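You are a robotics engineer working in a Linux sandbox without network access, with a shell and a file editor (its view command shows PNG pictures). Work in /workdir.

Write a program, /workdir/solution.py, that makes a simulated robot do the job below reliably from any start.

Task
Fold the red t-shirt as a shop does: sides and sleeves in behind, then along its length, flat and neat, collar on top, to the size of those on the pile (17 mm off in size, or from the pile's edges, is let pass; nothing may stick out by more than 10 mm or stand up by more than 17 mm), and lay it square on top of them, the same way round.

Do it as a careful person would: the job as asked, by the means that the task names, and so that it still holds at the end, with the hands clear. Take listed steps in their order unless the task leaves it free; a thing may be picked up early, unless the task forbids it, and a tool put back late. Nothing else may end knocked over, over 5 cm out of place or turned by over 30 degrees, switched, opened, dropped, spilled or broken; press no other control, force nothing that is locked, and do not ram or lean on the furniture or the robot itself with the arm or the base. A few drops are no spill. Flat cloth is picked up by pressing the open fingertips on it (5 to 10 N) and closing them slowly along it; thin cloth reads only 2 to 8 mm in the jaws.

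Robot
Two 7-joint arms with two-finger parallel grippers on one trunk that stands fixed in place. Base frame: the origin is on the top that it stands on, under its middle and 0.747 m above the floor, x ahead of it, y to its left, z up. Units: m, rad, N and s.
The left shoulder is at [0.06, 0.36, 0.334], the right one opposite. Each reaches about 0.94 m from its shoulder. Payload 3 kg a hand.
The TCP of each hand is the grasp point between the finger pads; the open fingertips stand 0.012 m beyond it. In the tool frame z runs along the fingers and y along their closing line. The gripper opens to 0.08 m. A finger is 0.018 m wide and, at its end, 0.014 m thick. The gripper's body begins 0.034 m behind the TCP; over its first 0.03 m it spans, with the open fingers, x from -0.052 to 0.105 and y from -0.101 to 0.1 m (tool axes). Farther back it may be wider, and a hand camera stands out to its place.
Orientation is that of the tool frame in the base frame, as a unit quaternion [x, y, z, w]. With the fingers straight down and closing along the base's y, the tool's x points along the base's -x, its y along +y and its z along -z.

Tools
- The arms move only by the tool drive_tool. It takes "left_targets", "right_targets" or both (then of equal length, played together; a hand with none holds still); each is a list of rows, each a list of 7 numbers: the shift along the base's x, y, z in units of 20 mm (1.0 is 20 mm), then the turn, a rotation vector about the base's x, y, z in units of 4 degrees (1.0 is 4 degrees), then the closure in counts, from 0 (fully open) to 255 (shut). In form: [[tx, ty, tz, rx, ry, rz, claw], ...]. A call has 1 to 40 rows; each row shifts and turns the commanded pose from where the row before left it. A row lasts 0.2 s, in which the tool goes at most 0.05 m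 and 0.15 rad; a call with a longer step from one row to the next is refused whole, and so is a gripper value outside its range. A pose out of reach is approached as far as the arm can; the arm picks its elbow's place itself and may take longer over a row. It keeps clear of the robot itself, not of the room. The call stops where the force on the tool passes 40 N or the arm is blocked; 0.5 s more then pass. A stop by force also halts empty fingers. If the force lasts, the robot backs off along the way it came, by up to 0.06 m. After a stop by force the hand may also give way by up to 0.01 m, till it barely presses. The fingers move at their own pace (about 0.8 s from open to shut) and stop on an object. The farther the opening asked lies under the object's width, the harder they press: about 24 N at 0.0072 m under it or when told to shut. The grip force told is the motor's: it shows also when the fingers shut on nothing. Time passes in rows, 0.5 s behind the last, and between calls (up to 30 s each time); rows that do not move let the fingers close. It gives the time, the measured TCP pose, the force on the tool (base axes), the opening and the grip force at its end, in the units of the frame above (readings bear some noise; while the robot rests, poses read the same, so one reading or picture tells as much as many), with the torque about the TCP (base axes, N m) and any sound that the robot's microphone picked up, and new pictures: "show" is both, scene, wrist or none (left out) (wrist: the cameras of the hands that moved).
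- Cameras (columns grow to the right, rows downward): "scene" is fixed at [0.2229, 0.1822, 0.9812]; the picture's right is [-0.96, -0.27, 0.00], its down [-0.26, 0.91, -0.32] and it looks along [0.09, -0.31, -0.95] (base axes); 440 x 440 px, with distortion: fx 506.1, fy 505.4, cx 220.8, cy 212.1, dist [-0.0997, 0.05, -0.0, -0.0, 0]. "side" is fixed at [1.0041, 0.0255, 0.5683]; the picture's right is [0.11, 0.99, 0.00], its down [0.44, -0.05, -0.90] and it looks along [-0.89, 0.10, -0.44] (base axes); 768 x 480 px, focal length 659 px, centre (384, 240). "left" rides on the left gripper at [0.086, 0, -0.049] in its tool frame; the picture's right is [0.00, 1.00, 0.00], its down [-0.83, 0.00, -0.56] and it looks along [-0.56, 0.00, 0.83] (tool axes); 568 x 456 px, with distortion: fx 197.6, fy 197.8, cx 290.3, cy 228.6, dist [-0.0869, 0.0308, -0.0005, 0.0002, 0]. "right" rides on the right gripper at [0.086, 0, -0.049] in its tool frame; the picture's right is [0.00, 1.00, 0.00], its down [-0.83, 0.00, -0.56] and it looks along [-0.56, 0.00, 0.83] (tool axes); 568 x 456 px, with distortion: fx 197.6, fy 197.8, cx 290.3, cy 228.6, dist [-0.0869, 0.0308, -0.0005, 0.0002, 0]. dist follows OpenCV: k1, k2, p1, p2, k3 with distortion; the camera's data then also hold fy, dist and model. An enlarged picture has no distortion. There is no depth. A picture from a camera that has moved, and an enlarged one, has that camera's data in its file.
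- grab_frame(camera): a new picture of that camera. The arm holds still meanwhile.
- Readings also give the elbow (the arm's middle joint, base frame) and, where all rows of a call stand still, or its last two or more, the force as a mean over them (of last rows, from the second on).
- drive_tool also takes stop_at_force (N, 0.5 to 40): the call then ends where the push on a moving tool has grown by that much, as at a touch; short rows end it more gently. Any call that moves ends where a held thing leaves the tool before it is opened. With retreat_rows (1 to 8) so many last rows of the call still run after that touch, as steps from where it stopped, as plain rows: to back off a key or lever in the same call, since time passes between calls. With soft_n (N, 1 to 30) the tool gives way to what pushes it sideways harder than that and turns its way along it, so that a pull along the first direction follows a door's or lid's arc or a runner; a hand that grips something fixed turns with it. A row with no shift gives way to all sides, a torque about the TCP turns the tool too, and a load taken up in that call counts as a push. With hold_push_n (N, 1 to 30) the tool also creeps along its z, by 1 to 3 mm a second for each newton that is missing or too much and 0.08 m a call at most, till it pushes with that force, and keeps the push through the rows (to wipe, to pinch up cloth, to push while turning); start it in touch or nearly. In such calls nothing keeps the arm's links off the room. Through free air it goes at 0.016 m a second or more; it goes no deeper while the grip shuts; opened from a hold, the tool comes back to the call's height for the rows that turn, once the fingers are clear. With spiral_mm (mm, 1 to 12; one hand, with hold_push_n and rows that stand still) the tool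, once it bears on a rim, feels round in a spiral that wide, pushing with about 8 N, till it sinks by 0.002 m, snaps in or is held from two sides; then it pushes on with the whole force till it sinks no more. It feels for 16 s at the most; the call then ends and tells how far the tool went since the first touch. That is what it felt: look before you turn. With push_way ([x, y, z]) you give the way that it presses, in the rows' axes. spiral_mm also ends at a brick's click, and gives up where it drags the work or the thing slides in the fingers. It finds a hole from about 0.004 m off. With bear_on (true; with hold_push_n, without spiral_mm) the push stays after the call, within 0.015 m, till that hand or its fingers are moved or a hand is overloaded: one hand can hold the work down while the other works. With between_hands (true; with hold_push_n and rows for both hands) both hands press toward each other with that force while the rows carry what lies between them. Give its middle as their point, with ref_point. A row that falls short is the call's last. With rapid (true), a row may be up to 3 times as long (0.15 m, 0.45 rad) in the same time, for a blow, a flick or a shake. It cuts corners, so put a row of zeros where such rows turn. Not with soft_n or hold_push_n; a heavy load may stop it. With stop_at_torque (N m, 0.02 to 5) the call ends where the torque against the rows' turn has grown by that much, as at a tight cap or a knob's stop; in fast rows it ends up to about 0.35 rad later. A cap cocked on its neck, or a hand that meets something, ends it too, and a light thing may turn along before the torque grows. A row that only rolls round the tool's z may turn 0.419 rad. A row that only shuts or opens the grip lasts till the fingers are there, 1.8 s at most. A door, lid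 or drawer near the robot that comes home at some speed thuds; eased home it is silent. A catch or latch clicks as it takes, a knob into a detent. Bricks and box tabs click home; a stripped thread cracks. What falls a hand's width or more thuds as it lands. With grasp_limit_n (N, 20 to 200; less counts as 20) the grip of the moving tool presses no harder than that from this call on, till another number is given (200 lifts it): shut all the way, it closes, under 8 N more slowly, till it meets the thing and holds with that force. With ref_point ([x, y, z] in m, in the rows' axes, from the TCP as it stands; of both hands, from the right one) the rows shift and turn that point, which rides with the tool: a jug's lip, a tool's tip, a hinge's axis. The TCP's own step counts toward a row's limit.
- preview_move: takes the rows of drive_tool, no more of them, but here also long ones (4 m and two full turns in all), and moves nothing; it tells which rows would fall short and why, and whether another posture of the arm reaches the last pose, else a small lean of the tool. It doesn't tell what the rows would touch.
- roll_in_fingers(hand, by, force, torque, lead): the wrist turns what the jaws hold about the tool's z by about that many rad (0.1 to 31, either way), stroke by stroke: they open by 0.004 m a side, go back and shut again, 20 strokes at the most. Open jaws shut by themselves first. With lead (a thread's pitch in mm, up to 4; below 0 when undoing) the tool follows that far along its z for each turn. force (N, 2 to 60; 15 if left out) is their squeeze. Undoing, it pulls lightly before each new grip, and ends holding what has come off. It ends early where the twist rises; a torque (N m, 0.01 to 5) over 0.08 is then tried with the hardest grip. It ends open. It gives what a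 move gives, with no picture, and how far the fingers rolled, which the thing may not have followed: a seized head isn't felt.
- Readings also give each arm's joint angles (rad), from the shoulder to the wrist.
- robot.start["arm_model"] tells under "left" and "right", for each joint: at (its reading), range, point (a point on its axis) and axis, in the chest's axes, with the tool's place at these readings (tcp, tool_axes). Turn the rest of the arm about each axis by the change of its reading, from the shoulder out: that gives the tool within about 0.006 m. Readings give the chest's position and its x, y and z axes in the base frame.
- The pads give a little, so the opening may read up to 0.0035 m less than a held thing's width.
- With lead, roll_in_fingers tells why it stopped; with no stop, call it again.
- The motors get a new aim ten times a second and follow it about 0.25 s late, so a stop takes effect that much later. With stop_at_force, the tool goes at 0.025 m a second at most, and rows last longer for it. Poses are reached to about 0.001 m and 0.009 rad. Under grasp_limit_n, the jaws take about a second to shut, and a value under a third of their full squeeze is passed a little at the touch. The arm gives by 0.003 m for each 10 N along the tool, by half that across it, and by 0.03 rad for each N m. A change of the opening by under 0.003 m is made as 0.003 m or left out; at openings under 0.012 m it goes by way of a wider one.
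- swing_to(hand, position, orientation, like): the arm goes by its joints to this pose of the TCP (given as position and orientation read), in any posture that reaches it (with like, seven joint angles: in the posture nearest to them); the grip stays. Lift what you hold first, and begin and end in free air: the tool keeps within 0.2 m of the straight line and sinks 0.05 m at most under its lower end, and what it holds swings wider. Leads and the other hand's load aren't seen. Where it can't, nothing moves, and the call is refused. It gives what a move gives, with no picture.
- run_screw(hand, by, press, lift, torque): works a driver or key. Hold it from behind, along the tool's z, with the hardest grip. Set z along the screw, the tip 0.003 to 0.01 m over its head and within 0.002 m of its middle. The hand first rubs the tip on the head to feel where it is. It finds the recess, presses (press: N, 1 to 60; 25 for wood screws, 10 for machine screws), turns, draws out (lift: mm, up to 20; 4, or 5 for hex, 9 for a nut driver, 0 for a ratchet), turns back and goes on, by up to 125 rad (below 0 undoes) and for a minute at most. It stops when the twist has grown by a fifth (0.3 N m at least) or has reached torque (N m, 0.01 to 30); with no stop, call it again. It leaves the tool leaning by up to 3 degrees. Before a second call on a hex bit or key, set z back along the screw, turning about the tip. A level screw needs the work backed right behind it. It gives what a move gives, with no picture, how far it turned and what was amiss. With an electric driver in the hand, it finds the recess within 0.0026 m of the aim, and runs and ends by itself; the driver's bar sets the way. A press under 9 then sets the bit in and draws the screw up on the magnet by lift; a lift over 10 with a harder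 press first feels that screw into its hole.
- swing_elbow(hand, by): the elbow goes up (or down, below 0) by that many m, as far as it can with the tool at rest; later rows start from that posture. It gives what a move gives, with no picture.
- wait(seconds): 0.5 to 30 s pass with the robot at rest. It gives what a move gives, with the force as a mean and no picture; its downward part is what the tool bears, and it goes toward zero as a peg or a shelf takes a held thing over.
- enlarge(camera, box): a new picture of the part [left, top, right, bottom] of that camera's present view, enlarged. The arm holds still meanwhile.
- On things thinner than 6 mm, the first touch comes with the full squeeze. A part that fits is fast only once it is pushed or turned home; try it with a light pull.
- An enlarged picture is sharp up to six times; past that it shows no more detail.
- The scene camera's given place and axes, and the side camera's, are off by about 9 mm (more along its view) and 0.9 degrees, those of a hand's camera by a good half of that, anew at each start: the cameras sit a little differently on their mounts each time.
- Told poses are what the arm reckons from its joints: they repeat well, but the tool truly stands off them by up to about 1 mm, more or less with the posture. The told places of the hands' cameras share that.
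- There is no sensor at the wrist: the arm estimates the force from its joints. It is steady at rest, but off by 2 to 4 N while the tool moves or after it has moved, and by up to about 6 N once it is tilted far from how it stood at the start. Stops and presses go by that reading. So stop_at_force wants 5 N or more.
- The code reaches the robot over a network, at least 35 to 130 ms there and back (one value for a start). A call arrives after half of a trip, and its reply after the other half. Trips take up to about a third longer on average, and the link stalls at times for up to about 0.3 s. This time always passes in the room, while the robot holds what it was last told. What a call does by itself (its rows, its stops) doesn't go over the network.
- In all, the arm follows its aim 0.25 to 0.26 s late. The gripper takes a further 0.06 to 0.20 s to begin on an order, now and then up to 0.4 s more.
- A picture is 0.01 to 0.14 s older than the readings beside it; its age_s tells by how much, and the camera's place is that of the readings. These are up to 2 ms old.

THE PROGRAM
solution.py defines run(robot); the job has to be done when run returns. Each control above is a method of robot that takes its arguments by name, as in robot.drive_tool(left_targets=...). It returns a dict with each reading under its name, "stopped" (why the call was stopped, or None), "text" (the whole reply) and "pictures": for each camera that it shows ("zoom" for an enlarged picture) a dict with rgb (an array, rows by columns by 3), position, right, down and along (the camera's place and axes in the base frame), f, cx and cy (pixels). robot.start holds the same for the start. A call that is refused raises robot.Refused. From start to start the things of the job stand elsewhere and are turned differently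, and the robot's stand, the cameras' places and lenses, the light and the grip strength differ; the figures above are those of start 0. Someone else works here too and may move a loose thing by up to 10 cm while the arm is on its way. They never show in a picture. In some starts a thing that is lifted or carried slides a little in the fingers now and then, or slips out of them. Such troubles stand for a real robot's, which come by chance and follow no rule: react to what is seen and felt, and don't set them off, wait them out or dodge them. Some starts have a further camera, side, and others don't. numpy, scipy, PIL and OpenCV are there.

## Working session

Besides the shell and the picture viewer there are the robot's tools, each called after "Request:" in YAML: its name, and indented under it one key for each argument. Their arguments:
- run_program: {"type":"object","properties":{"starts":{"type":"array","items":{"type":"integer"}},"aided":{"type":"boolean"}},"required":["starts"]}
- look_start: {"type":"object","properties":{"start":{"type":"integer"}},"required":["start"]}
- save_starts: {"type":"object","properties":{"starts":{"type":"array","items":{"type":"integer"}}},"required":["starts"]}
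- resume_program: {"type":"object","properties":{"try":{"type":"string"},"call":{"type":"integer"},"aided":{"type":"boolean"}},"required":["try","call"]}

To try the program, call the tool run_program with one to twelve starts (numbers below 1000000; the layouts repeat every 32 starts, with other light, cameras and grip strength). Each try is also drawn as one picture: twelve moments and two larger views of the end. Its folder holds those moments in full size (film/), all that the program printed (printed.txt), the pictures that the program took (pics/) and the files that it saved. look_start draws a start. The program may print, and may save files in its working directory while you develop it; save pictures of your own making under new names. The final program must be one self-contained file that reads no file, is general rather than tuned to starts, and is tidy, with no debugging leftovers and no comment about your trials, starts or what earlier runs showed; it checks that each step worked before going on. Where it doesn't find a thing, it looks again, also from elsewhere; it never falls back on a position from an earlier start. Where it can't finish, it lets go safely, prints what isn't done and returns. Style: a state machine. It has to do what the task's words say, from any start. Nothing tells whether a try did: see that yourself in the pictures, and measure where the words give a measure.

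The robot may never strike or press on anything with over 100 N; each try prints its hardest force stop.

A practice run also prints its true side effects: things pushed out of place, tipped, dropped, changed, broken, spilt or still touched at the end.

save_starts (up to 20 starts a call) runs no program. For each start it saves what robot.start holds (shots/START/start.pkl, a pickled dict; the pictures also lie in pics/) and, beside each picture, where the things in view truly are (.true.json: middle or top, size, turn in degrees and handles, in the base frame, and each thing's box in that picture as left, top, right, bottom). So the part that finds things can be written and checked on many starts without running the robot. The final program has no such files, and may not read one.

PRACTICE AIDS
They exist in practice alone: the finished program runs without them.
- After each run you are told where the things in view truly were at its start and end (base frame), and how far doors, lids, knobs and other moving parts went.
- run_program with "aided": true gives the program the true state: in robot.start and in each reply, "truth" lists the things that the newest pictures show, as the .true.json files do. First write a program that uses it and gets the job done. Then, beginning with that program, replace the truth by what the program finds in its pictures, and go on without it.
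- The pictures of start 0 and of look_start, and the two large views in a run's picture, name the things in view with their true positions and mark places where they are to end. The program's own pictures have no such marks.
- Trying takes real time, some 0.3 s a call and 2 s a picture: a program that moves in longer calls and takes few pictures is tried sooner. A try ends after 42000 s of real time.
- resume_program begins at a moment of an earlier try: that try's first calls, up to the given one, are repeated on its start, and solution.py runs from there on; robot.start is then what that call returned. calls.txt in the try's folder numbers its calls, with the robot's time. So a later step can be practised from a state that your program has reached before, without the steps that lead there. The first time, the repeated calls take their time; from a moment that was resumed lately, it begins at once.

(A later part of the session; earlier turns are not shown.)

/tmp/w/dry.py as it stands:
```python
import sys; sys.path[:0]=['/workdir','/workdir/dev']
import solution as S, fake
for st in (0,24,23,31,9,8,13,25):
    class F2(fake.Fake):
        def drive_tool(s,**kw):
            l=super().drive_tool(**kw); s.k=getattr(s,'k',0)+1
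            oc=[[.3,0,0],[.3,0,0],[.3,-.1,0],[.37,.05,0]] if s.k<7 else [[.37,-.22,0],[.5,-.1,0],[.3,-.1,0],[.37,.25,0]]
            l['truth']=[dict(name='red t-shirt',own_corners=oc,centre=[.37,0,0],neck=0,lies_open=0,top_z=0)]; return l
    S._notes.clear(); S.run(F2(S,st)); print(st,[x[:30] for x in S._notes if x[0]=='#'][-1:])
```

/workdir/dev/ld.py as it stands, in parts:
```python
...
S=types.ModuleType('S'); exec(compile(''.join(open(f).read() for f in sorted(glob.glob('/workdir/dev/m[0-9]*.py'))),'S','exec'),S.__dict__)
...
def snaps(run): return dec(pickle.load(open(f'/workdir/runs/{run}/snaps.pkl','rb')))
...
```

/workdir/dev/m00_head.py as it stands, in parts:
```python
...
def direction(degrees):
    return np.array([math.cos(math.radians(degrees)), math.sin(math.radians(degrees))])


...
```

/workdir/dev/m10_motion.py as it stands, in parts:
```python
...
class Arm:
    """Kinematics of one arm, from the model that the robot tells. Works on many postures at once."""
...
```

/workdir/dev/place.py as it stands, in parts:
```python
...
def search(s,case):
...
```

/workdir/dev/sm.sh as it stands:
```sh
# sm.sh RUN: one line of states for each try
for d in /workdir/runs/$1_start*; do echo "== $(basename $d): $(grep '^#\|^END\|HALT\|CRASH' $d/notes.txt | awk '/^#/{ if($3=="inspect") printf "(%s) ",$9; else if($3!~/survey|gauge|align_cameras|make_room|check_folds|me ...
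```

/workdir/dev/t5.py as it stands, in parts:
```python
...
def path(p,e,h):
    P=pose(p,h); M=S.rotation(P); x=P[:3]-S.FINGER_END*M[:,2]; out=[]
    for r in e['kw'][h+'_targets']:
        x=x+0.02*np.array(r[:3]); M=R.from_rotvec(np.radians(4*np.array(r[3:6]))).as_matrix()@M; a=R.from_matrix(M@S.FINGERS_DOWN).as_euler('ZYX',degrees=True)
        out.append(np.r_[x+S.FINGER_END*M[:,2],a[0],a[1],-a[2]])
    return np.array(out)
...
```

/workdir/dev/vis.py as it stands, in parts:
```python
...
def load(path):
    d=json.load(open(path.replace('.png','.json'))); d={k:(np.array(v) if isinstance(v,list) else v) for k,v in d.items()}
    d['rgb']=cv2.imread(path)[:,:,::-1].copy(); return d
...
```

```bash
cd /workdir/dev; cat x_run.py; cat x_dev.py; cat c12.py; sh sm.sh 077
```

```text
# ---- development harness ----
import base64, zlib, traceback
def _enc(o):
    if isinstance(o,(Table,Pile,Frame)): return ('@',type(o).__name__,_enc(o.__dict__))
    if isinstance(o,dict): return {k:_enc(v) for k,v in o.items()}
    return o
def _dec(o):
    if isinstance(o,tuple) and len(o)==3 and isinstance(o[0],str) and o[0]=='@':
        x=object.__new__(globals()[o[1]]); x.__dict__.update(_dec(o[2])); return x
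    if isinstance(o,dict): return {k:_dec(v) for k,v in o.items()}
    return o
class Halt(Exception): pass
def peek(job,h,eye,target,pitch=-35):
    job.bench.go({h:Way(np.array(eye,float),heading(np.array(target[:2])-eye[:2]),pitch,give=EXACT)})
def shoot(job,h,c,r):
    P=job.body.now[h].pose; R=rotation(P); d=dict(job.bench.robot.start['pictures'].get(h) or dict(rgb=np.zeros((456,568,3)),f=197.6,cx=290,cy=228))
    d.update(position=P[:3]+R@[0.086,0,-0.061],right=R@[0,1,0],down=R@[-.83,0,-.56],along=R@[-.56,0,.83])
    job.bench.enlarged(h,Picture(d),np.array(c)+r*np.vstack([np.eye(3),-np.eye(3)]))
def run(robot):
    r=Spy(robot); job=Job(r); b=job.body; snaps={}; counts={}; r.job=job
    for key,blob in SNAPS.items():
        if len(SNAPS)==1 or abs(key-robot.start['t'])<1e-6:
            d=pickle.loads(zlib.decompress(base64.b64decode(blob))); snaps[0]=d; pickle.dump(snaps,open('snaps.pkl','wb')); d=_dec(d)
            job.__dict__.update(d['job']); job.bench.__dict__.update(d['bench']); b.walls=d['walls']; b.table=job.bench.table.height; b.pile=job.bench.pile
            for h in HANDS: b.now[h].claw=d['claw'][h]
            job.resume=getattr(job,CONF.get('state') or {**dict.fromkeys('smooth lay_by_hem spread draw_out gather turn_round'.split(),'inspect'),**dict.fromkeys('fold_side fold_length'.split(),'check_folds'),**dict.fromkeys('carry fetch_pile'.split(),'check_packet')}.get(d['state'],d['state']))
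    def wrapstate(name):
        f=getattr(Job,name)
        def g(self):
            counts[name]=counts.get(name,0)+1
            if self.bench.pile is not None:
                snaps.setdefault(r.moved,_enc(dict(state=name,job={k:v for k,v in self.__dict__.items() if k not in('bench','body','outline','resume')},claw={h:b.now[h].claw for h in HANDS},
                    bench={k:v for k,v in self.bench.__dict__.items() if k not in('robot','body')},walls=b.walls,t=b.last['t'])))
                pickle.dump(snaps,open('snaps.pkl','wb'))
            T=r.T; note(f'#{r.n} (m{r.moved}) {name} t',b.last['t'],'w',round(time.time()-r.t0),*(['open',T['lies_open'],'top',T['top_z']] if T else []))
            if counts[name]>CONF.get('most',{}).get(name,999) or (b.last['t']-robot.start['t']>CONF.get('seconds',1e9) or time.time()-r.t0>CONF.get('wall',1e9)) and name not in CONF.get('free',()): raise Halt
            return f(self)
        g.__name__=name; setattr(Job,name,g)
    for name in STATES:
        if hasattr(Job,name): wrapstate(name)
    job.resume=getattr(job,job.resume.__name__)
    begin0=Body.begin
    def begin(self,P):
        if len(next(iter(P.ways.values())))>4: note('   plan',P.index,'cost',round(P.cost,1),*[f'{h[0]} {np.round(w[2].tip[:2],3).tolist()}{[round(a) for a in (w[2].yaw,w[2].pitch)]}->{np.round(w[-3].tip,3).tolist()}{[round(a) for a in (w[-3].yaw,w[-3].pitch,w[-3].roll)]}' for h,w in P.ways.items()])
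        return begin0(self,P)
    Body.begin=begin
    move0=Body.move
    def move(self,ways,**k):
        if any(w.claw==SHUT for v in ways.values() for w in v): note('   press',*[f"{h[0]} z{self.tip(h)[2]-self.table-tip_rise(self.now[h].pose[4]):.4f} y{job.bench.yielded(h):.4f} F{self.last[h+'_ft_force']}" for h in ways])
        n=len(next(iter(ways.values())))
        if CONF.get('watch') and getattr(job,'watching',None) and len(ways)==1 and job.watching not in ways and job.bench.holds(*ways) and all(w.give==EXACT for v in ways.values() for w in v):
            for i in range(n):
                s=move0(self,part(ways,i,i+1),**k); c=self.tip(*ways); shoot(job,job.watching,at(c,max(c[2]-0.1,0.08)),0.2)
                if s: return s
            return s
        if CONF.get('film') and n>4 and all(w.give==EXACT for v in ways.values() for w in v):
            for i in range(0,n,CONF['film']):
                s=move0(self,part(ways,i,i+CONF['film']),**k); r.grab_frame(camera='side')
                if s: return s
            return s
        s=move0(self,ways,**k)
        if any(w.claw==SHUT for v in ways.values() for w in v): note('   shut',*[self.opening(h) for h in ways])
        if 'stop_at_force' in k: note('   touch',*[f"{h[0]} {np.round(self.tip(h),4).tolist()} F{self.last[h+'_ft_force']}" for h in ways])
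        return s
    Body.move=move
    globals()['print']=lambda *a:(note('PRINT',*a),__import__('builtins').print(*a))
    try: CONF.get('go',Job.run)(job)
    except Halt: note('HALT')
    except Exception: note('CRASH',traceback.format_exc()); raise
    note('END t',b.last['t'],'w',round(time.time()-r.t0))
STATES='survey gauge align_cameras make_room size_up locate_pile measure_pile inspect gather draw_out turn_round spread lay_by_hem smooth fold_side check_folds slide fold_length check_packet fetch_pile return_pile carry check_pile pat relay nudge search recover give_up finish'.split()

# ---- development helpers (not part of the final program) ----
import time, pickle
class Spy:
    """logs every call"""
    def __init__(s, robot):
        s._r=robot; s.start=robot.start; s.Refused=robot.Refused; s.n=0; s.moved=0; s.t0=time.time(); s.T=None; s.log=[]
        s._see(robot.start)
    def _see(s,r):
        for t in r.get('truth') or []:
            if t['name']=='red t-shirt': s.T=t
    def __getattr__(s,name):
        f=getattr(s._r,name)
        def g(**kw):
            try: r=f(**kw)
            except s.Refused as e: note('TEXT refused',s.n,name,str(e)[:200]); raise
            s.n+=1; s._see(r)
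            if name in('drive_tool','swing_to'): s.moved=s.n
            e={k:v for k,v in r.items() if k not in('pictures',)}; e['call']=name; e['n']=s.n; e['kw']=kw; e['wall']=time.time()-s.t0
            s.log.append(e); pickle.dump(s.log,open('log.pkl','wb'))
            for c,p in (r.get('pictures') or {}).items():
                d={k:v for k,v in p.items() if k!='rgb'}; d['jpg']=cv2.imencode('.jpg',p['rgb'][:,:,::-1],[cv2.IMWRITE_JPEG_QUALITY,97,cv2.IMWRITE_JPEG_SAMPLING_FACTOR,cv2.IMWRITE_JPEG_SAMPLING_FACTOR_444])[1]; d['kw']={k:v for k,v in kw.items() if 'targets' not in k}
                pickle.dump(d,open(f'p{s.n:03d}_{c}.pkl','wb'))
            if r.get('stopped') and 'as much as was asked' not in r['stopped']: note('STOP',s.n,r['stopped'])
            for x in r['text'].split('\n'):
                if 'leant' in x or 'out of reach' in x or 'sound' in x: note('TEXT',s.n,x)
            return r
        return g
_notes=[]
def note(*a):
    _notes.append(' '.join(str(np.round(x,3).tolist()) if isinstance(x,(np.ndarray,float)) else str(x) for x in a)); open('notes.txt','w').write('\n'.join(_notes)+'\n')
def rep(b,tag):
    r=b.robot; l=b.last; T=r.T
    note(f'#{r.n}',tag,'t',l['t'],'w',round(time.time()-r.t0),*[f"| {h[0]} {np.round(l[h+'_position'],3).tolist()} F{l[h+'_ft_force']} o{l[h+'_opening']}" for h in HANDS])
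    if T: note('     ',T['own_corners'],T['neck'],T['lies_open'],T['top_z'])
    return T
def views(job):
    b=job.body; p=job.bench.pile; h=job.bench.nearest_first(p.middle)[0]; r=job.bench.robot
    note('pile',p.middle,p.frame.angle,p.size,p.top); note(r.T); n=0
    for a in (0,-45*SIDE[h],90*SIDE[h],-80*SIDE[h]):
        try: peek(job,h,at(p.middle+0.27*direction(a),p.top+0.12),p.middle,-38); shoot(job,h,at(p.middle,p.top),0.15); n+=1
        except Trouble as e: pass
        if n>1: break
def go(job):
    try: job.run()
    except Halt: note('HALT')
    if job.outline is not None and job.bench.pile.beside(job.outline.middle)<0.02 or 'back in' in job.undone: job.bench.look_at_pile(is_red); views(job)

def truths(job,tag):
    r=job.bench.robot
    for name in ('blue','yellow','green'):
        t=[t for e in r.log for t in e.get('truth') or [] if name in t['name']][-1]; note(tag,name,t['centre'],t['yaw'],t['tilt'],t['size'],t['foot_top_z'])
    note(tag,r.T)
def go2(job):
    go(job); note('VIEWS',job.bench.robot.n)
    if 'back in' in job.undone:
        truths(job,'BEFORE'); CONF['wall']=1e9
        try:
            s=job.inspect(); note('next',s.__name__); s(); job.bench.look_at_pile(is_blue); job.bench.look()
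        except Trouble as e: note('PRINT redo',e); job.bench.let_go()
        truths(job,'AFTER')
FREE_STATES='locate_pile check_packet fetch_pile carry check_pile pat return_pile finish'.split()
== 077_start289: recover:1 recover:4 recover:5 recover:6 recover:7 recover:8 recover:9 recover:10 recover:11 recover:12 recover:13 HALT END t 13.5 w 11 
     11 PRINT gauge: not enough room for the left arm near [0.42 0.2  0.36]
== 077_start293: (0.22) draw:70 gather:70 (0.22) draw:86 (0.41) spread:103 (0.64) spread:122 (0.69) smooth:141 slide:141 (0.69) smooth:155 (0.91) smooth:171 (0.97) side:186 side:201 length:216 slide:216 length:232 check_packet:249 slide:252 check_packet:268 carry:271 check_pile:287 pat:295 check_pile:320 pat:327 check_pile:353 recover:360 HALT END t 550.6 w 5845 
      1 PRINT edges beyond those of the pile: [[0, 14], [17, 7]] mm, standing up: 25 mm
      1 PRINT edges beyond those of the pile: [[8, 13], [17, 7]] mm, standing up: 12 mm
      1 PRINT edges beyond those of the pile: [[9, 13], [17, 7]] mm, standing up: 10 mm
      1 PRINT check_pile: the t-shirt does not lie flat and square on the pile
== 077_start295: (0.22) draw:47 gather:47 (0.22) draw:68 (0.49) smooth:85 slide:85 (0.5) smooth:99 (0.52) smooth:113 (0.52) spread:127 (0.78) smooth:144 slide:144 (0.77) smooth:157 (0.97) side:173 side:191 length:207 slide:207 length:223 check_packet:240 slide:243 check_packet:261 recover:264 (0.3) draw:269 (0.32) draw:285 (0.48) HALT END t 456.2 w 4542 
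      1 PRINT check_packet: the folded t-shirt has not got the size of the others, with its front on top
== 077_start299: (0.22) draw:46 (0.39) spread:62 (0.41) spread:79 (0.71) smooth:96 slide:96 (0.67) smooth:111 (0.74) side:126 side:141 slide:141 smooth:158 smooth:174 side:191 length:208 slide:208 length:224 check_packet:244 fetch_pile:247 check_packet:268 carry:271 check_pile:288 pat:297 check_pile:322 pat:329 check_pile:353 pat:360 check_pile:382 recover:389 HALT END t 569.7 w 5670 
      1 PRINT edges beyond those of the pile: [[-13, 16], [3, 17]] mm, standing up: 27 mm
      1 PRINT edges beyond those of the pile: [[-7, 16], [3, 17]] mm, standing up: 13 mm
      1 PRINT edges beyond those of the pile: [[-6, 16], [3, 18]] mm, standing up: 12 mm
      1 PRINT edges beyond those of the pile: [[-4, 15], [3, 18]] mm, standing up: 11 mm
      1 PRINT check_pile: the t-shirt does not lie flat and square on the pile
== 077_start301: (0.22) draw:46 (0.47) spread:62 (0.69) smooth:79 slide:79 (0.7) smooth:92 (0.82) side:107 side:122 slide:122 side:137 length:152 slide:152 length:168 recover:181 length:185 check_packet:203 slide:206 check_packet:223 carry:226 check_pile:244 pat:252 check_pile:275 pat:282 check_pile:296 pat:303 check_pile:324 recover:331 HALT END t 497.8 w 5499 
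      1 PRINT fold_length: a pinch took no cloth
      1 PRINT edges beyond those of the pile: [[-9, 16], [-1, 4]] mm, standing up: 25 mm
      1 PRINT edges beyond those of the pile: [[4, 16], [-2, 3]] mm, standing up: 14 mm
      1 PRINT edges beyond those of the pile: [[4, 15], [-1, 3]] mm, standing up: 12 mm
      1 PRINT edges beyond those of the pile: [[4, 17], [-2, 2]] mm, standing up: 12 mm
      1 PRINT check_pile: the t-shirt does not lie flat and square on the pile
== 077_start303: (0.22) draw:46 (0.44) spread:62 (0.4) spread:79 (0.69) side:97 slide:97 smooth:112 smooth:127 side:141 side:156 slide:156 side:172 length:188 slide:188 length:204 check_packet:224 fetch_pile:227 check_packet:247 carry:250 check_pile:268 pat:276 check_pile:301 return_pile:308 check_pile:321 pat:330 check_pile:344 pat:351 check_pile:366 END t 506.9 w 5137 
      1 PRINT edges beyond those of the pile: [[-6, 13], [-5, 15]] mm, standing up: 20 mm
      1 PRINT edges beyond those of the pile: [[0, 12], [-5, 16]] mm, standing up: 11 mm
      1 PRINT edges beyond those of the pile: [[1, 3], [6, 6]] mm, standing up: 13 mm
      1 PRINT edges beyond those of the pile: [[4, 3], [6, 6]] mm, standing up: 13 mm
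      1 PRINT edges beyond those of the pile: [[5, 3], [7, 6]] mm, standing up: 14 mm
      1 PRINT Done: the red t-shirt lies folded on the pile.
== 077_start305: (0.22) draw:46 (0.43) spread:63 draw:63 (0.41) spread:80 (0.52) gather:98 (0.18) draw:120 recover:126 (0.18) draw:130 (0.44) spread:146 draw:146 (0.4) spread:162 (0.32) spread:180 draw:180 (0.37) spread:196 (0.49) gather:211 (0.2) HALT END t 404.4 w 4447 
      1 PRINT draw_out: the t-shirt is no longer where it was seen
== 077_start306: (0.22) draw:72 gather:72 (0.22) draw:90 (0.52) spread:108 (0.54) spread:125 (0.72) smooth:143 slide:143 (0.73) smooth:157 (0.92) smooth:172 (0.96) smooth:187 (0.94) side:201 side:216 length:232 slide:232 length:248 check_packet:267 slide:270 check_packet:288 carry:291 check_pile:309 pat:318 check_pile:344 pat:351 check_pile:375 pat:382 check_pile:406 recover:413 HALT END t 607.4 w 6045 
      1 PRINT edges beyond those of the pile: [[-5, 19], [-5, -2]] mm, standing up: 26 mm
      1 PRINT edges beyond those of the pile: [[3, 19], [-5, -2]] mm, standing up: 14 mm
      1 PRINT edges beyond those of the pile: [[4, 19], [-5, -2]] mm, standing up: 12 mm
      1 PRINT edges beyond those of the pile: [[4, 20], [-5, -2]] mm, standing up: 11 mm
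      1 PRINT check_pile: the t-shirt does not lie flat and square on the pile
== 077_start309: (0.22) draw:46 gather:46 (0.21) draw:64 (0.41) spread:81 (0.62) spread:98 (0.73) smooth:117 slide:117 (0.73) smooth:131 (0.97) side:147 side:163 length:180 slide:180 length:196 check_packet:214 slide:217 check_packet:233 fetch_pile:236 check_packet:255 carry:258 check_pile:275 pat:283 check_pile:309 pat:316 check_pile:338 pat:345 check_pile:367 recover:374 HALT END t 540.0 w 5820 
      1 PRINT edges beyond those of the pile: [[-1, 7], [7, 9]] mm, standing up: 26 mm
      1 PRINT edges beyond those of the pile: [[5, 8], [2, 10]] mm, standing up: 17 mm
      1 PRINT edges beyond those of the pile: [[5, 12], [2, 11]] mm, standing up: 12 mm
      1 PRINT edges beyond those of the pile: [[6, 12], [3, 11]] mm, standing up: 13 mm
      1 PRINT check_pile: the t-shirt does not lie flat and square on the pile
== 077_start313: (0.22) draw:46 (0.42) spread:63 (0.71) smooth:81 slide:81 (0.71) smooth:95 (0.85) smooth:111 (0.89) side:125 side:140 slide:140 side:156 length:171 slide:171 length:188 recover:201 length:206 check_packet:225 slide:228 check_packet:245 carry:248 check_pile:264 pat:272 check_pile:297 pat:304 check_pile:328 pat:335 check_pile:359 END t 512.6 w 5646 
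      1 PRINT fold_length: a pinch took no cloth
      1 TEXT left hand out of reach, approached as far as the arm can: row 1 (row 1: the arm would meet the robot's body; short by 0.013 m and 0.0 rad)
      1 PRINT edges beyond those of the pile: [[-11, 13], [4, 1]] mm, standing up: 25 mm
      1 PRINT edges beyond those of the pile: [[-4, 13], [0, -2]] mm, standing up: 15 mm
      1 PRINT edges beyond those of the pile: [[-3, 13], [0, -2]] mm, standing up: 13 mm
      1 PRINT edges beyond those of the pile: [[-1, 14], [1, -2]] mm, standing up: 12 mm
      1 PRINT Done: the red t-shirt lies folded on the pile.
== 077_start315: (0.22) draw:72 (0.45) spread:87 (0.74) spread:104 (0.69) smooth:122 slide:122 (0.7) smooth:135 (0.81) smooth:151 (0.84) side:165 side:181 slide:181 smooth:196 side:213 length:229 slide:229 length:245 check_packet:263 slide:266 check_packet:282 fetch_pile:285 check_packet:305 carry:308 check_pile:325 pat:333 check_pile:358 pat:365 check_pile:388 return_pile:395 check_pile:408 END t 580.4 w 5871 
      1 PRINT edges beyond those of the pile: [[-7, 6], [6, -1]] mm, standing up: 22 mm
      1 PRINT edges beyond those of the pile: [[-2, 8], [6, -3]] mm, standing up: 14 mm
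      1 PRINT edges beyond those of the pile: [[2, 8], [6, -5]] mm, standing up: 10 mm
      1 PRINT edges beyond those of the pile: [[7, 7], [0, 0]] mm, standing up: 9 mm
      1 PRINT Done: the red t-shirt lies folded on the pile.
== 077_start316: (0.22) draw:73 (0.48) spread:90 (0.7) spread:107 (0.72) smooth:124 slide:124 (0.7) smooth:138 recover:153 (0.84) side:157 side:174 slide:174 side:189 length:205 slide:205 length:222 slide:222 length:239 check_packet:257 carry:260 check_pile:276 pat:284 check_pile:313 pat:320 check_pile:346 recover:353 HALT END t 522.0 w 5655 
      1 PRINT smooth: a move was stopped: stopped in row 1 (left hand): the force on the tool passed its limit at 67 N (the readings are from after the stop);
      1 PRINT edges beyond those of the pile: [[-10, 11], [18, 0]] mm, standing up: 23 mm
      1 PRINT edges beyond those of the pile: [[-5, 15], [18, -2]] mm, standing up: 13 mm
      1 PRINT edges beyond those of the pile: [[-3, 15], [17, -2]] mm, standing up: 10 mm
      1 PRINT check_pile: the t-shirt does not lie flat and square on the pile
```

```bash
cd /workdir/dev; cat ov.py; cat fake.py | head -80; cat some.sh; cat dry.py | head -60
```

```text
"""ov.py run... : every look of these runs, rectified, with outline, truth and the following pinch"""
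from ld import *
def looks(run):
    L=log(run); sn=snaps(run); out=[]
    for i,e in enumerate(L):
        if e['call']=='enlarge' and L[i-1]['call']=='enlarge' :
            k=max([k for k in sn if k<=e['n']],default=min(sn)); b=sn[k]['bench']; ps=[]
            for j in(i-1,i):
                h=L[j]['kw']['camera']; p=pic(f'/workdir/runs/{run}/p{j+1:03d}_zoom.pkl'); m=[x for x in L[:j] if h+'_orientation' in x]
                if m: p.correct(pose(m[-1],h),b['camera_shifts'][h],b['camera_turns'][h] if 'camera_turns' in b else np.zeros(3))
                ps.append(p)
            T=[t for x in L[:i+1] for t in x.get('truth') or [] if t['name']=='red t-shirt']
            grips=[]
            for x in L[i+1:]:
                if x['call']=='enlarge': break
                hs=[h for h in S.HANDS if x['kw'].get(h+'_targets') and x['kw'][h+'_targets'][-1][6]==255]
                if hs: grips=[pose(x,h) for h in hs]; break
            out.append((e['n'],ps,b,T[-1] if T else None,grips))
    return out
def draw(ps,b,T,grips,half=None,fit=True):
    tb=b['table']; z=tb.height+0.005
    r=S.Outline(ps,S.is_red,z,tb,S.Grid(*S.WORK_AREA,0.005)); lo,hi=r.points.min(0),r.points.max(0); half=half or (hi-lo).max()/2+0.04; c=(lo+hi)/2
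    o=S.Outline(ps,S.is_red,z,tb,S.Grid(lo-.05,hi+.05,0.0015)); g=S.Grid(c-half,c+half,half/300)
    p=min(ps,key=lambda p:S.norm(p.position[:2]-c)); im=g.flatten(p,z)[0].copy()
    px=lambda xy:np.int32(g.index(xy)[...,::-1]*8)
    for k in cv2.findContours(o.mask.astype(np.uint8),0,1)[0]: cv2.polylines(im,[px(o.grid.low+k[:,0,::-1]*o.grid.cell)],1,(0,255,0),1,cv2.LINE_AA,3)
    if T:
        for i,q in enumerate(T['own_corners']+[T['neck']]): cv2.circle(im,tuple(px(q[:2])),24,(0,0,255),-1,8,3)
    for P in grips:
        d=S.direction(P[3]+90)*0.018; cv2.line(im,tuple(px(P[:2]-d)),tuple(px(P[:2]+d)),(0,255,255),2,8,3)
    im=np.ascontiguousarray(im[::-1,::-1])
    if T:
        for i,q in enumerate(T['own_corners']+[T['neck']]): cv2.putText(im,'0123N'[i],tuple(600-px(q[:2])//8+4),0,0.6,(0,0,255),2)
    return im,o
if __name__=='__main__':
    ims=[]
    for a in sys.argv[2:]:
        run,*sel=a.split(':'); ls=looks(run)
        for n,ps,b,T,grips in ([ls[int(i)] for i in sel[0].split(',') if -len(ls)<=int(i)<len(ls)] if sel else ls[1:]):
            im,o=draw(ps,b,T,grips); ims.append((im,f'{run} #{n} A{o.area:.3f}'+(f" open {T['lies_open']} top {T['top_z']-b['table'].height:.3f}" if T else '')))
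    c=int(sys.argv[1]); w=min(600,1500//c); sheet(ims,c,w,w)
"""kinematic stand-in for dry runs"""
import pickle, numpy as np, json
from scipy.spatial.transform import Rotation
class Fake:
    fake=True
    class Refused(Exception): pass
    def __init__(s,S,start=0):
        s.S=S; s.start=pickle.load(open(f'/workdir/shots/{start}/start.pkl','rb'))
        s.start['truth']=json.load(open(f'/workdir/shots/{start}/pics/000_scene.true.json'))['things']
        s.l={k:v for k,v in s.start.items() if k not in('pictures','arm_model')}
        s.arms={h:S.Arm(s.start['arm_model'][h],np.array(s.start['chest position'])) for h in S.HANDS}; s.floor=float(__import__("os").environ.get("Z",-0.006)); s.sunk=dict(left=0,right=0)
    def drive_tool(s,**kw):
        l=dict(s.l); n=0; l['stopped']=None
        for h in s.S.HANDS:
            rows=kw.get(h+'_targets')
            if not rows: continue
            p=np.array(l[h+'_position'])-[0,0,s.sunk[h]]; R=Rotation.from_quat(l[h+'_orientation']).as_matrix(); q=np.array(l[h+'_joint angles']); path=[]
            for r in rows:
                p=p+np.array(r[:3])*0.02; R=Rotation.from_rotvec(np.radians(r[3:6])*4).as_matrix()@R
                if 'stop_at_force' in kw and (p+0.012*R[:,2])[2]<s.floor: p[2]=s.floor-0.012*R[2,2]; l['stopped']='the push grew by as much as was asked'; p[2]+=0.002
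                e=Rotation.from_matrix(R@s.S.FINGERS_DOWN).as_euler('ZYX',degrees=True); path.append(np.r_[p+0.012*R[:,2],e*[1,1,-1]])
            q=s.arms[h].follow(q,np.array([path]),4)[0][0,-1]
            s.sunk[h]=max(0,s.floor+0.002-(p+0.012*R[:,2])[2]); l[h+'_position']=list(p+[0,0,s.sunk[h]]); l[h+'_orientation']=list(Rotation.from_matrix(R).as_quat()); l[h+'_joint angles']=list(q); l[h+'_opening']=max(0.003,0.08*(1-rows[-1][6]/255)); n=len(rows)
        l['t']=round(l['t']+0.5+0.2*n,1); l['text']=''; s.l=l; return l
    def enlarge(s,**kw): return s.l
    def grab_frame(s,**kw): return s.l
    def wait(s,**kw): return s.l
    def swing_to(s,hand,position,orientation,like):
        l=dict(s.l); R=Rotation.from_quat(orientation).as_matrix(); e=Rotation.from_matrix(R@s.S.FINGERS_DOWN).as_euler('ZYX',degrees=True)
        q=s.arms[hand].follow(np.array(like),np.r_[np.array(position)+0.012*R[:,2],e*[1,1,-1]][None,None],30)[0][0,-1]
        l[hand+'_position']=list(position); l[hand+'_orientation']=list(orientation); l[hand+'_joint angles']=list(q); l['t']+=2.8; l['stopped']=None; s.l=l; return l
cd /workdir/dev; export OMP_NUM_THREADS=1 OPENBLAS_NUM_THREADS=1
echo "$@" | tr ' ' '\n' | xargs -P2 -n1 python3 world.py | sort -n | sed 's/draw_out/draw/g;s/fold_//g' | cut -c1-420; python3 lays.py "$@"
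"""dry.py layout: runs solution.py's moves on the kinematic stand-in, without pictures"""
import sys,types,os,fake
M=types.ModuleType('M'); exec(compile(open('/workdir/solution.py').read(),'solution.py','exec'),M.__dict__); os.chdir('/tmp/w')
M.Bench.unmoved=lambda *a:True; M.shoot=lambda *a:None; M.Bench.enlarged=M.Bench.picture=lambda *a:None
def check_packet(s): pass
def check_pile(s): pass
M.Job.check_packet=check_packet; M.Job.check_pile=check_pile; open('notes.txt','w').close()
import numpy as np
plan1=M.Body.plan
def plan(body,o,*k):
    try: return plan1(body,o,*k)
    except M.NoWay:
        if os.environ.get('D'):
            st=dict(body.now)
            for h,(first,*_) in o[0].items(): p=body.keys(h,st[h].pose,[first])[0][1]; st[h]=M.Stance(p,0,body.arms[h].posture(p))
            c,W=body.arrange(o[0],st); paths={h:np.array([[*w.tip,w.yaw,w.pitch,w.roll] for w in v])[None] for h,v in W.items()}; J,left=body.margins(paths,st,8)
            for i in range(len(W[h])): print('  ',*[f"{h[0]} {np.round(p[0,i,:3],2).tolist()}{np.round(p[0,i,3:]).astype(int).tolist()} {np.round(J[h][0,i],1).tolist()}" for h,p in paths.items()],*[f"{h[0]}.{k}{v[0,i].argmin()}={v[0,i].min():.3f}" for (h,k),v in left.items() if v[0,i].min()<dict(reach=.18,aim=-.02,room=.035,floor=.014)[k]])
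        raise
M.Body.plan=plan
try: M.run(fake.Fake(M,int(sys.argv[1])))
except Exception as e: print('FAILED',repr(e))
print(''.join(l[:200] for l in open('notes.txt') if 'plan' in l[:10] or 'Error' in l or 'nopeek' in l))
```

```bash
cd /workdir/dev; cat > t26.py <<'E'
from ov import *
import pickle,glob,os
E=pickle.load(open('edges.pkl','rb'))
print(type(E), list(E.items())[:1] if isinstance(E,dict) else E[:1])
print(sorted(int(os.path.basename(x)) for x in glob.glob('../shots/*')))
E
python3 t26.py; head -30 ../runs/077_start289/notes.txt; head -5 ../runs/077_start289/calls.txt | cut -c1-300
```

```text
<class 'dict'> [(0, (np.float64(0.0), np.float64(0.5280000000000002)))]
[0, 1, 2, 3, 4, 5, 6, 7, 8, 9, 10, 11, 12, 13, 14, 15, 16, 17, 18, 19, 20, 21, 22, 23, 24, 25, 26, 27, 28, 29, 30, 31]
#0 (m0) survey t 0.0 w 0 open 0.22 top 0.063
#3 (m1) gauge t 3.2 w 4 open 0.22 top 0.063
PRINT gauge: not enough room for the left arm near [0.42 0.2  0.36]
#3 (m1) recover t 3.2 w 4 open 0.22 top 0.063
#4 (m4) gauge t 6.0 w 5 open 0.22 top 0.063
PRINT gauge: not enough room for the left arm near [0.42 0.2  0.36]
#4 (m4) recover t 6.0 w 5 open 0.22 top 0.063
#5 (m5) gauge t 6.8 w 6 open 0.22 top 0.063
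PRINT gauge: not enough room for the left arm near [0.42 0.2  0.36]
#5 (m5) recover t 6.8 w 6 open 0.22 top 0.063
#6 (m6) gauge t 7.7 w 7 open 0.22 top 0.063
PRINT gauge: not enough room for the left arm near [0.42 0.2  0.36]
#6 (m6) recover t 7.7 w 7 open 0.22 top 0.063
#7 (m7) gauge t 8.5 w 7 open 0.22 top 0.063
PRINT gauge: not enough room for the left arm near [0.42 0.2  0.36]
#7 (m7) recover t 8.5 w 7 open 0.22 top 0.063
#8 (m8) gauge t 9.3 w 8 open 0.22 top 0.063
PRINT gauge: not enough room for the left arm near [0.42 0.2  0.36]
#8 (m8) recover t 9.3 w 8 open 0.22 top 0.063
#9 (m9) gauge t 10.2 w 9 open 0.22 top 0.063
PRINT gauge: not enough room for the left arm near [0.42 0.2  0.36]
#9 (m9) recover t 10.2 w 9 open 0.22 top 0.063
#10 (m10) gauge t 11.0 w 9 open 0.22 top 0.063
PRINT gauge: not enough room for the left arm near [0.42 0.2  0.36]
#10 (m10) recover t 11.0 w 9 open 0.22 top 0.063
#11 (m11) gauge t 11.8 w 10 open 0.22 top 0.063
PRINT gauge: not enough room for the left arm near [0.42 0.2  0.36]
#11 (m11) recover t 11.8 w 10 open 0.22 top 0.063
#12 (m12) gauge t 12.7 w 11 open 0.22 top 0.063
PRINT gauge: not enough room for the left arm near [0.42 0.2  0.36]
1 3.2 s drive_tool
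2 3.3 s grab_frame
3 3.4 s grab_frame
4 6.0 s drive_tool
5 6.8 s drive_tool
```

```bash
cd /workdir/dev; cat > t26.py <<'E'
from ov import *
import pickle,glob,os
E=pickle.load(open('edges.pkl','rb'))
for k in range(32):
    st=pickle.load(open(f'../shots/{k}/start.pkl','rb')); arms={h:S.Arm(st['arm_model'][h],np.array(st['chest position'])) for h in S.HANDS}
    balls=np.vstack([arms[h].balls(np.array(st[h+'_joint angles'])) for h in S.HANDS]); a,far=E[k]
    print(k,round(a),round(far,3),round((np.tile(S.BALL_RADII,2)+balls[:,:2]@S.direction(a)-far).max(),3),np.round(st['left_position'],2),np.round(st['right_position'],2),'side' in st['pictures'], np.round(st['pictures']['side']['position'],2) if 'side' in st['pictures'] else '')
sn=snaps('077_start289'); print(sn[min(sn)]['walls'])
E
python3 t26.py; ls ../runs/077_start289 ../runs/077_start289/pics
```

```text
0 0 0.528 0.095 [0.5  0.32 0.28] [ 0.56 -0.13  0.31] True [1.   0.03 0.57]
1 3 0.512 0.191 [0.34 0.52 0.28] [0.64 0.   0.29] True [0.85 0.76 0.64]
2 -15 0.44 0.188 [0.48 0.21 0.32] [ 0.53 -0.22  0.27] True [0.94 0.18 0.65]
3 -6 0.476 0.115 [0.48 0.45 0.27] [ 0.52 -0.08  0.28] True [0.93 0.5  0.6 ]
4 12 0.676 -0.083 [0.52 0.09 0.31] [ 0.47 -0.38  0.27] True [ 0.42 -0.76  0.76]
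5 -6 0.66 0.004 [0.42 0.49 0.36] [0.61 0.06 0.26] True [-0.73  0.25  0.78]
6 4 0.496 0.193 [0.63 0.06 0.27] [ 0.4  -0.32  0.31] True [ 0.88 -0.48  0.68]
7 9 0.708 -0.104 [ 0.54 -0.07  0.26] [ 0.41 -0.49  0.36] True [-0.36 -0.52  0.6 ]
8 -1 0.532 0.063 [0.44 0.51 0.33] [ 0.53 -0.02  0.31] True [0.87 0.64 0.62]
9 -2 0.464 0.131 [0.38 0.56 0.28] [0.54 0.06 0.31] True [0.99 0.82 0.99]
10 -10 0.452 0.19 [0.45 0.5  0.36] [0.59 0.01 0.32] True [1.29 0.26 0.95]
11 -9 0.404 0.201 [0.36 0.45 0.27] [0.56 0.05 0.34] True [0.94 0.52 0.63]
12 13 0.676 -0.036 [ 0.6  -0.03  0.3 ] [ 0.37 -0.43  0.24] True [ 0.24 -0.8   0.75]
13 0 0.472 0.184 [0.45 0.51 0.28] [ 0.59 -0.03  0.26] True [0.95 0.4  0.69]
14 -30 0.376 0.154 [0.47 0.48 0.29] [ 0.51 -0.01  0.29] True [1.17 0.93 1.35]
15 -13 0.392 0.179 [0.37 0.43 0.25] [0.54 0.09 0.3 ] True [0.75 0.65 0.69]
16 -5 0.488 0.237 [0.56 0.26 0.27] [ 0.65 -0.18  0.29] True [1.05 0.21 0.61]
17 -32 0.332 0.234 [0.45 0.5  0.36] [0.57 0.   0.29] True [ 0.9  -0.38  0.65]
18 9 0.68 -0.007 [0.37 0.46 0.29] [0.6  0.09 0.26] True [0.1  1.07 1.02]
19 14 0.628 -0.035 [ 0.56 -0.05  0.28] [ 0.44 -0.54  0.3 ] True [-0.89 -0.84  1.14]
20 7 0.708 -0.11 [ 0.54 -0.01  0.27] [ 0.44 -0.53  0.36] True [-0.65 -0.51  0.9 ]
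21 8 0.68 -0.07 [ 0.56 -0.02  0.27] [ 0.37 -0.57  0.29] True [0.21 0.26 0.87]
22 -5 0.508 0.085 [0.56 0.32 0.29] [ 0.48 -0.2   0.25] True [ 1.21 -0.05  0.88]
23 -5 0.484 0.159 [0.42 0.49 0.28] [0.59 0.03 0.31] True [0.84 0.68 0.68]
24 0 0.532 0.159 [0.47 0.31 0.29] [ 0.63 -0.14  0.35] True [0.89 0.5  0.66]
25 2 0.528 0.094 [0.52 0.28 0.3 ] [ 0.57 -0.14  0.32] True [0.95 0.14 0.64]
26 12 0.632 -0.096 [ 0.49 -0.    0.27] [ 0.41 -0.43  0.33] True [-0.36 -0.51  0.6 ]
27 6 0.476 0.146 [0.56 0.05 0.32] [ 0.51 -0.36  0.34] True [ 0.97 -0.27  0.64]
28 -11 0.484 0.185 [0.62 0.22 0.26] [ 0.57 -0.27  0.25] True [0.95 0.02 0.72]
29 11 0.688 -0.051 [0.49 0.36 0.28] [ 0.61 -0.11  0.33] True [ 0.26 -0.63  0.71]
30 -9 0.492 0.174 [0.59 0.21 0.27] [ 0.57 -0.26  0.31] True [ 0.2  -0.62  0.72]
31 -10 0.492 0.133 [0.53 0.28 0.29] [ 0.56 -0.09  0.27] True [ 0.32 -0.56  0.56]
[(array([0.99862953, 0.05233596]), np.float64(0.5280000000000002)), (array([-0.99862953, -0.05233596]), np.float64(0.23882854280433422))]
../runs/077_start289:
calls.txt
film
film.png
log.pkl
notes.txt
p002_left.pkl
p003_right.pkl
pics
printed.txt
snaps.pkl
solution.py

../runs/077_start289/pics:
000_left.json
000_left.png
000_right.json
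000_right.png
000_scene.json
000_scene.png
000_side.json
000_side.png
002_left.json
002_left.png
003_right.json
003_right.png
```

```bash
cd /workdir/runs/077_start289/pics; cat 000_left.json | cut -c1-300; echo; cat 000_right.json | cut -c1-300; echo; cd /workdir/dev; cat ld.py; python3 - <<'E'
import glob,json,re
from collections import defaultdict
d=defaultdict(dict)
for f in glob.glob('/workdir/runs/*/pics/000_right.json'):
    s=int(re.search(r'start(\d+)',f)[1]); 
    try: d[s%32][s]=([round(x,2) for x in json.load(open(f.replace('right','left')))['position']],[round(x,2) for x in json.load(open(f))['position']])
    except Exception: pass
for k in sorted(d): print(k,d[k])
E
```

```text
{"position": [0.2558, 0.4795, 0.3241], "right": [0.0006, 1.0, -0.0019], "down": [0.8272, 0.0006, 0.5619], "along": [0.5619, -0.0019, -0.8272], "f": 197.6, "cx": 290.3, "cy": 228.6, "fy": 197.8, "dist": [-0.0869, 0.0308, -0.0005, 0.0002, 0], "model": "radial", "age_s": 0.08}

{"position": [0.399, 0.0248, 0.3229], "right": [0.0002, 1.0, -0.0022], "down": [0.8272, 0.001, 0.5618], "along": [0.5618, -0.0019, -0.8272], "f": 197.6, "cx": 290.3, "cy": 228.6, "fy": 197.8, "dist": [-0.0869, 0.0308, -0.0005, 0.0002, 0], "model": "radial", "age_s": 0.09}

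"""loads the program's modules and saved pictures"""
import glob,types,pickle,cv2,numpy as np,sys,os
from scipy.spatial.transform import Rotation
S=types.ModuleType('S'); exec(compile(''.join(open(f).read() for f in sorted(glob.glob('/workdir/dev/m[0-9]*.py'))),'S','exec'),S.__dict__)
def raw(f):
    d=pickle.load(open(f,'rb')); d['rgb']=cv2.imdecode(d['jpg'],1)[:,:,::-1]; return d
def pic(f): return S.Picture(raw(f))
def log(run): return pickle.load(open(f'/workdir/runs/{run}/log.pkl','rb'))
def pose(e,h):
    R=Rotation.from_quat(e[h+'_orientation']).as_matrix(); y,p,r=Rotation.from_matrix(R@S.FINGERS_DOWN).as_euler('ZYX',degrees=True)
    return np.r_[np.array(e[h+'_position'])+0.012*R[:,2],y,p,-r]
def dec(o):
    if isinstance(o,tuple) and len(o)==3 and isinstance(o[0],str) and o[0]=='@':
        x=object.__new__(getattr(S,o[1])); x.__dict__.update(dec(o[2])); return x
    if isinstance(o,dict): return {k:dec(v) for k,v in o.items()}
    return o
def snaps(run): return dec(pickle.load(open(f'/workdir/runs/{run}/snaps.pkl','rb')))
def sheet(ims,cols,w,h,out='/workdir/v/a.png'):
    rows=(len(ims)+cols-1)//cols; o=np.zeros((rows*h,cols*w,3),np.uint8)
    for i,im in enumerate(ims):
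        im,txt=im if isinstance(im,tuple) else (im,'')
        s=min(w/im.shape[1],h/im.shape[0]); im=cv2.resize(np.ascontiguousarray(im),(int(im.shape[1]*s),int(im.shape[0]*s)),interpolation=cv2.INTER_AREA)
        for k,t in enumerate(txt.split('\n')): cv2.putText(im,t,(3,13+14*k),0,0.42,(0,0,0),3); cv2.putText(im,t,(3,13+14*k),0,0.42,(255,255,0),1)
        o[i//cols*h:i//cols*h+im.shape[0],i%cols*w:i%cols*w+im.shape[1]]=im
    cv2.imwrite(out,o[:,:,::-1])
S.Table.leeway=0.05
0 {32: ([0.44, 0.42, 0.34], [0.45, -0.14, 0.39]), 64: ([0.45, 0.41, 0.33], [0.52, -0.07, 0.3]), 192: ([0.42, 0.36, 0.38], [0.49, -0.04, 0.39]), 96: ([0.39, 0.29, 0.33], [0.48, -0.08, 0.39]), 128: ([0.4, 0.38, 0.32], [0.44, -0.12, 0.36]), 160: ([0.37, 0.33, 0.36], [0.6, -0.06, 0.36])}
1 {33: ([0.32, 0.57, 0.36], [0.5, 0.06, 0.4]), 65: ([0.34, 0.47, 0.41], [0.54, 0.02, 0.37]), 289: ([0.26, 0.48, 0.32], [0.4, 0.02, 0.32])}
2 {194: ([0.5, 0.27, 0.35], [0.49, -0.21, 0.4]), 98: ([0.43, 0.22, 0.31], [0.46, -0.2, 0.37]), 130: ([0.44, 0.26, 0.33], [0.43, -0.25, 0.29]), 162: ([0.51, 0.3, 0.39], [0.41, -0.17, 0.32])}
3 {35: ([0.47, 0.41, 0.39], [0.5, 0.0, 0.36])}
4 {36: ([0.49, 0.02, 0.39], [0.33, -0.43, 0.33]), 196: ([0.47, 0.07, 0.31], [0.38, -0.48, 0.35]), 68: ([0.47, 0.01, 0.36], [0.39, -0.37, 0.38]), 164: ([0.5, 0.05, 0.38], [0.37, -0.36, 0.32])}
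5 {37: ([0.34, 0.44, 0.41], [0.47, 0.04, 0.41]), 133: ([0.29, 0.56, 0.31], [0.4, 0.01, 0.34]), 229: ([0.34, 0.52, 0.33], [0.44, 0.05, 0.4]), 101: ([0.27, 0.48, 0.4], [0.47, 0.09, 0.4]), 69: ([0.3, 0.44, 0.34], [0.47, 0.03, 0.37]), 293: ([0.36, 0.47, 0.41], [0.45, 0.09, 0.4]), 261: ([0.32, 0.53, 0.33], [0.4, 0.02, 0.35])}
6 {38: ([0.6, 0.05, 0.33], [0.42, -0.35, 0.38]), 230: ([0.43, 0.04, 0.39], [0.35, -0.33, 0.31]), 262: ([0.56, 0.03, 0.35], [0.39, -0.47, 0.32])}
7 {103: ([0.48, -0.04, 0.4], [0.34, -0.55, 0.35]), 39: ([0.47, -0.05, 0.36], [0.32, -0.56, 0.41]), 295: ([0.44, -0.04, 0.35], [0.28, -0.39, 0.4])}
8 {200: ([0.33, 0.43, 0.41], [0.47, 0.04, 0.35])}
9 {105: ([0.27, 0.5, 0.33], [0.48, 0.11, 0.31]), 169: ([0.31, 0.49, 0.33], [0.51, 0.1, 0.33]), 41: ([0.25, 0.49, 0.4], [0.4, 0.03, 0.33]), 137: ([0.23, 0.47, 0.37], [0.53, 0.09, 0.34])}
11 {107: ([0.33, 0.53, 0.33], [0.55, 0.04, 0.35]), 299: ([0.23, 0.47, 0.37], [0.47, 0.05, 0.32]), 267: ([0.26, 0.5, 0.39], [0.46, 0.06, 0.39]), 235: ([0.25, 0.42, 0.37], [0.5, 0.12, 0.36]), 43: ([0.29, 0.53, 0.36], [0.4, 0.03, 0.35]), 171: ([0.37, 0.49, 0.36], [0.46, 0.08, 0.35]), 139: ([0.27, 0.54, 0.36], [0.55, 0.06, 0.35])}
12 {76: ([0.46, -0.1, 0.37], [0.31, -0.42, 0.33])}
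13 {301: ([0.33, 0.52, 0.4], [0.51, -0.03, 0.32]), 205: ([0.33, 0.5, 0.4], [0.52, 0.04, 0.38])}
14 {110: ([0.33, 0.52, 0.39], [0.48, -0.02, 0.34]), 46: ([0.35, 0.52, 0.4], [0.47, 0.06, 0.33]), 270: ([0.26, 0.46, 0.34], [0.4, 0.0, 0.33]), 238: ([0.35, 0.5, 0.4], [0.5, 0.07, 0.36])}
15 {239: ([0.27, 0.5, 0.4], [0.5, 0.11, 0.38]), 303: ([0.34, 0.52, 0.34], [0.4, 0.03, 0.38]), 143: ([0.34, 0.52, 0.34], [0.46, 0.11, 0.33]), 271: ([0.26, 0.49, 0.3], [0.5, 0.05, 0.32]), 175: ([0.36, 0.47, 0.39], [0.47, 0.07, 0.37]), 111: ([0.31, 0.53, 0.32], [0.5, 0.1, 0.34])}
16 {80: ([0.51, 0.28, 0.31], [0.46, -0.13, 0.33]), 112: ([0.49, 0.28, 0.3], [0.5, -0.2, 0.31])}
17 {273: ([0.29, 0.54, 0.35], [0.54, 0.01, 0.36]), 305: ([0.34, 0.54, 0.38], [0.55, 0.08, 0.31]), 241: ([0.3, 0.49, 0.39], [0.47, 0.08, 0.34])}
18 {306: ([0.38, 0.48, 0.36], [0.4, 0.02, 0.37]), 50: ([0.35, 0.45, 0.4], [0.46, 0.1, 0.31])}
19 {211: ([0.53, -0.02, 0.34], [0.27, -0.54, 0.34])}
21 {53: ([0.46, -0.11, 0.36], [0.3, -0.5, 0.3]), 309: ([0.44, -0.01, 0.32], [0.33, -0.48, 0.39])}
22 {54: ([0.49, 0.33, 0.35], [0.53, -0.14, 0.35])}
25 {313: ([0.48, 0.29, 0.39], [0.5, -0.15, 0.4])}
27 {315: ([0.4, -0.0, 0.37], [0.41, -0.46, 0.31])}
28 {316: ([0.52, 0.21, 0.36], [0.46, -0.21, 0.3])}
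```

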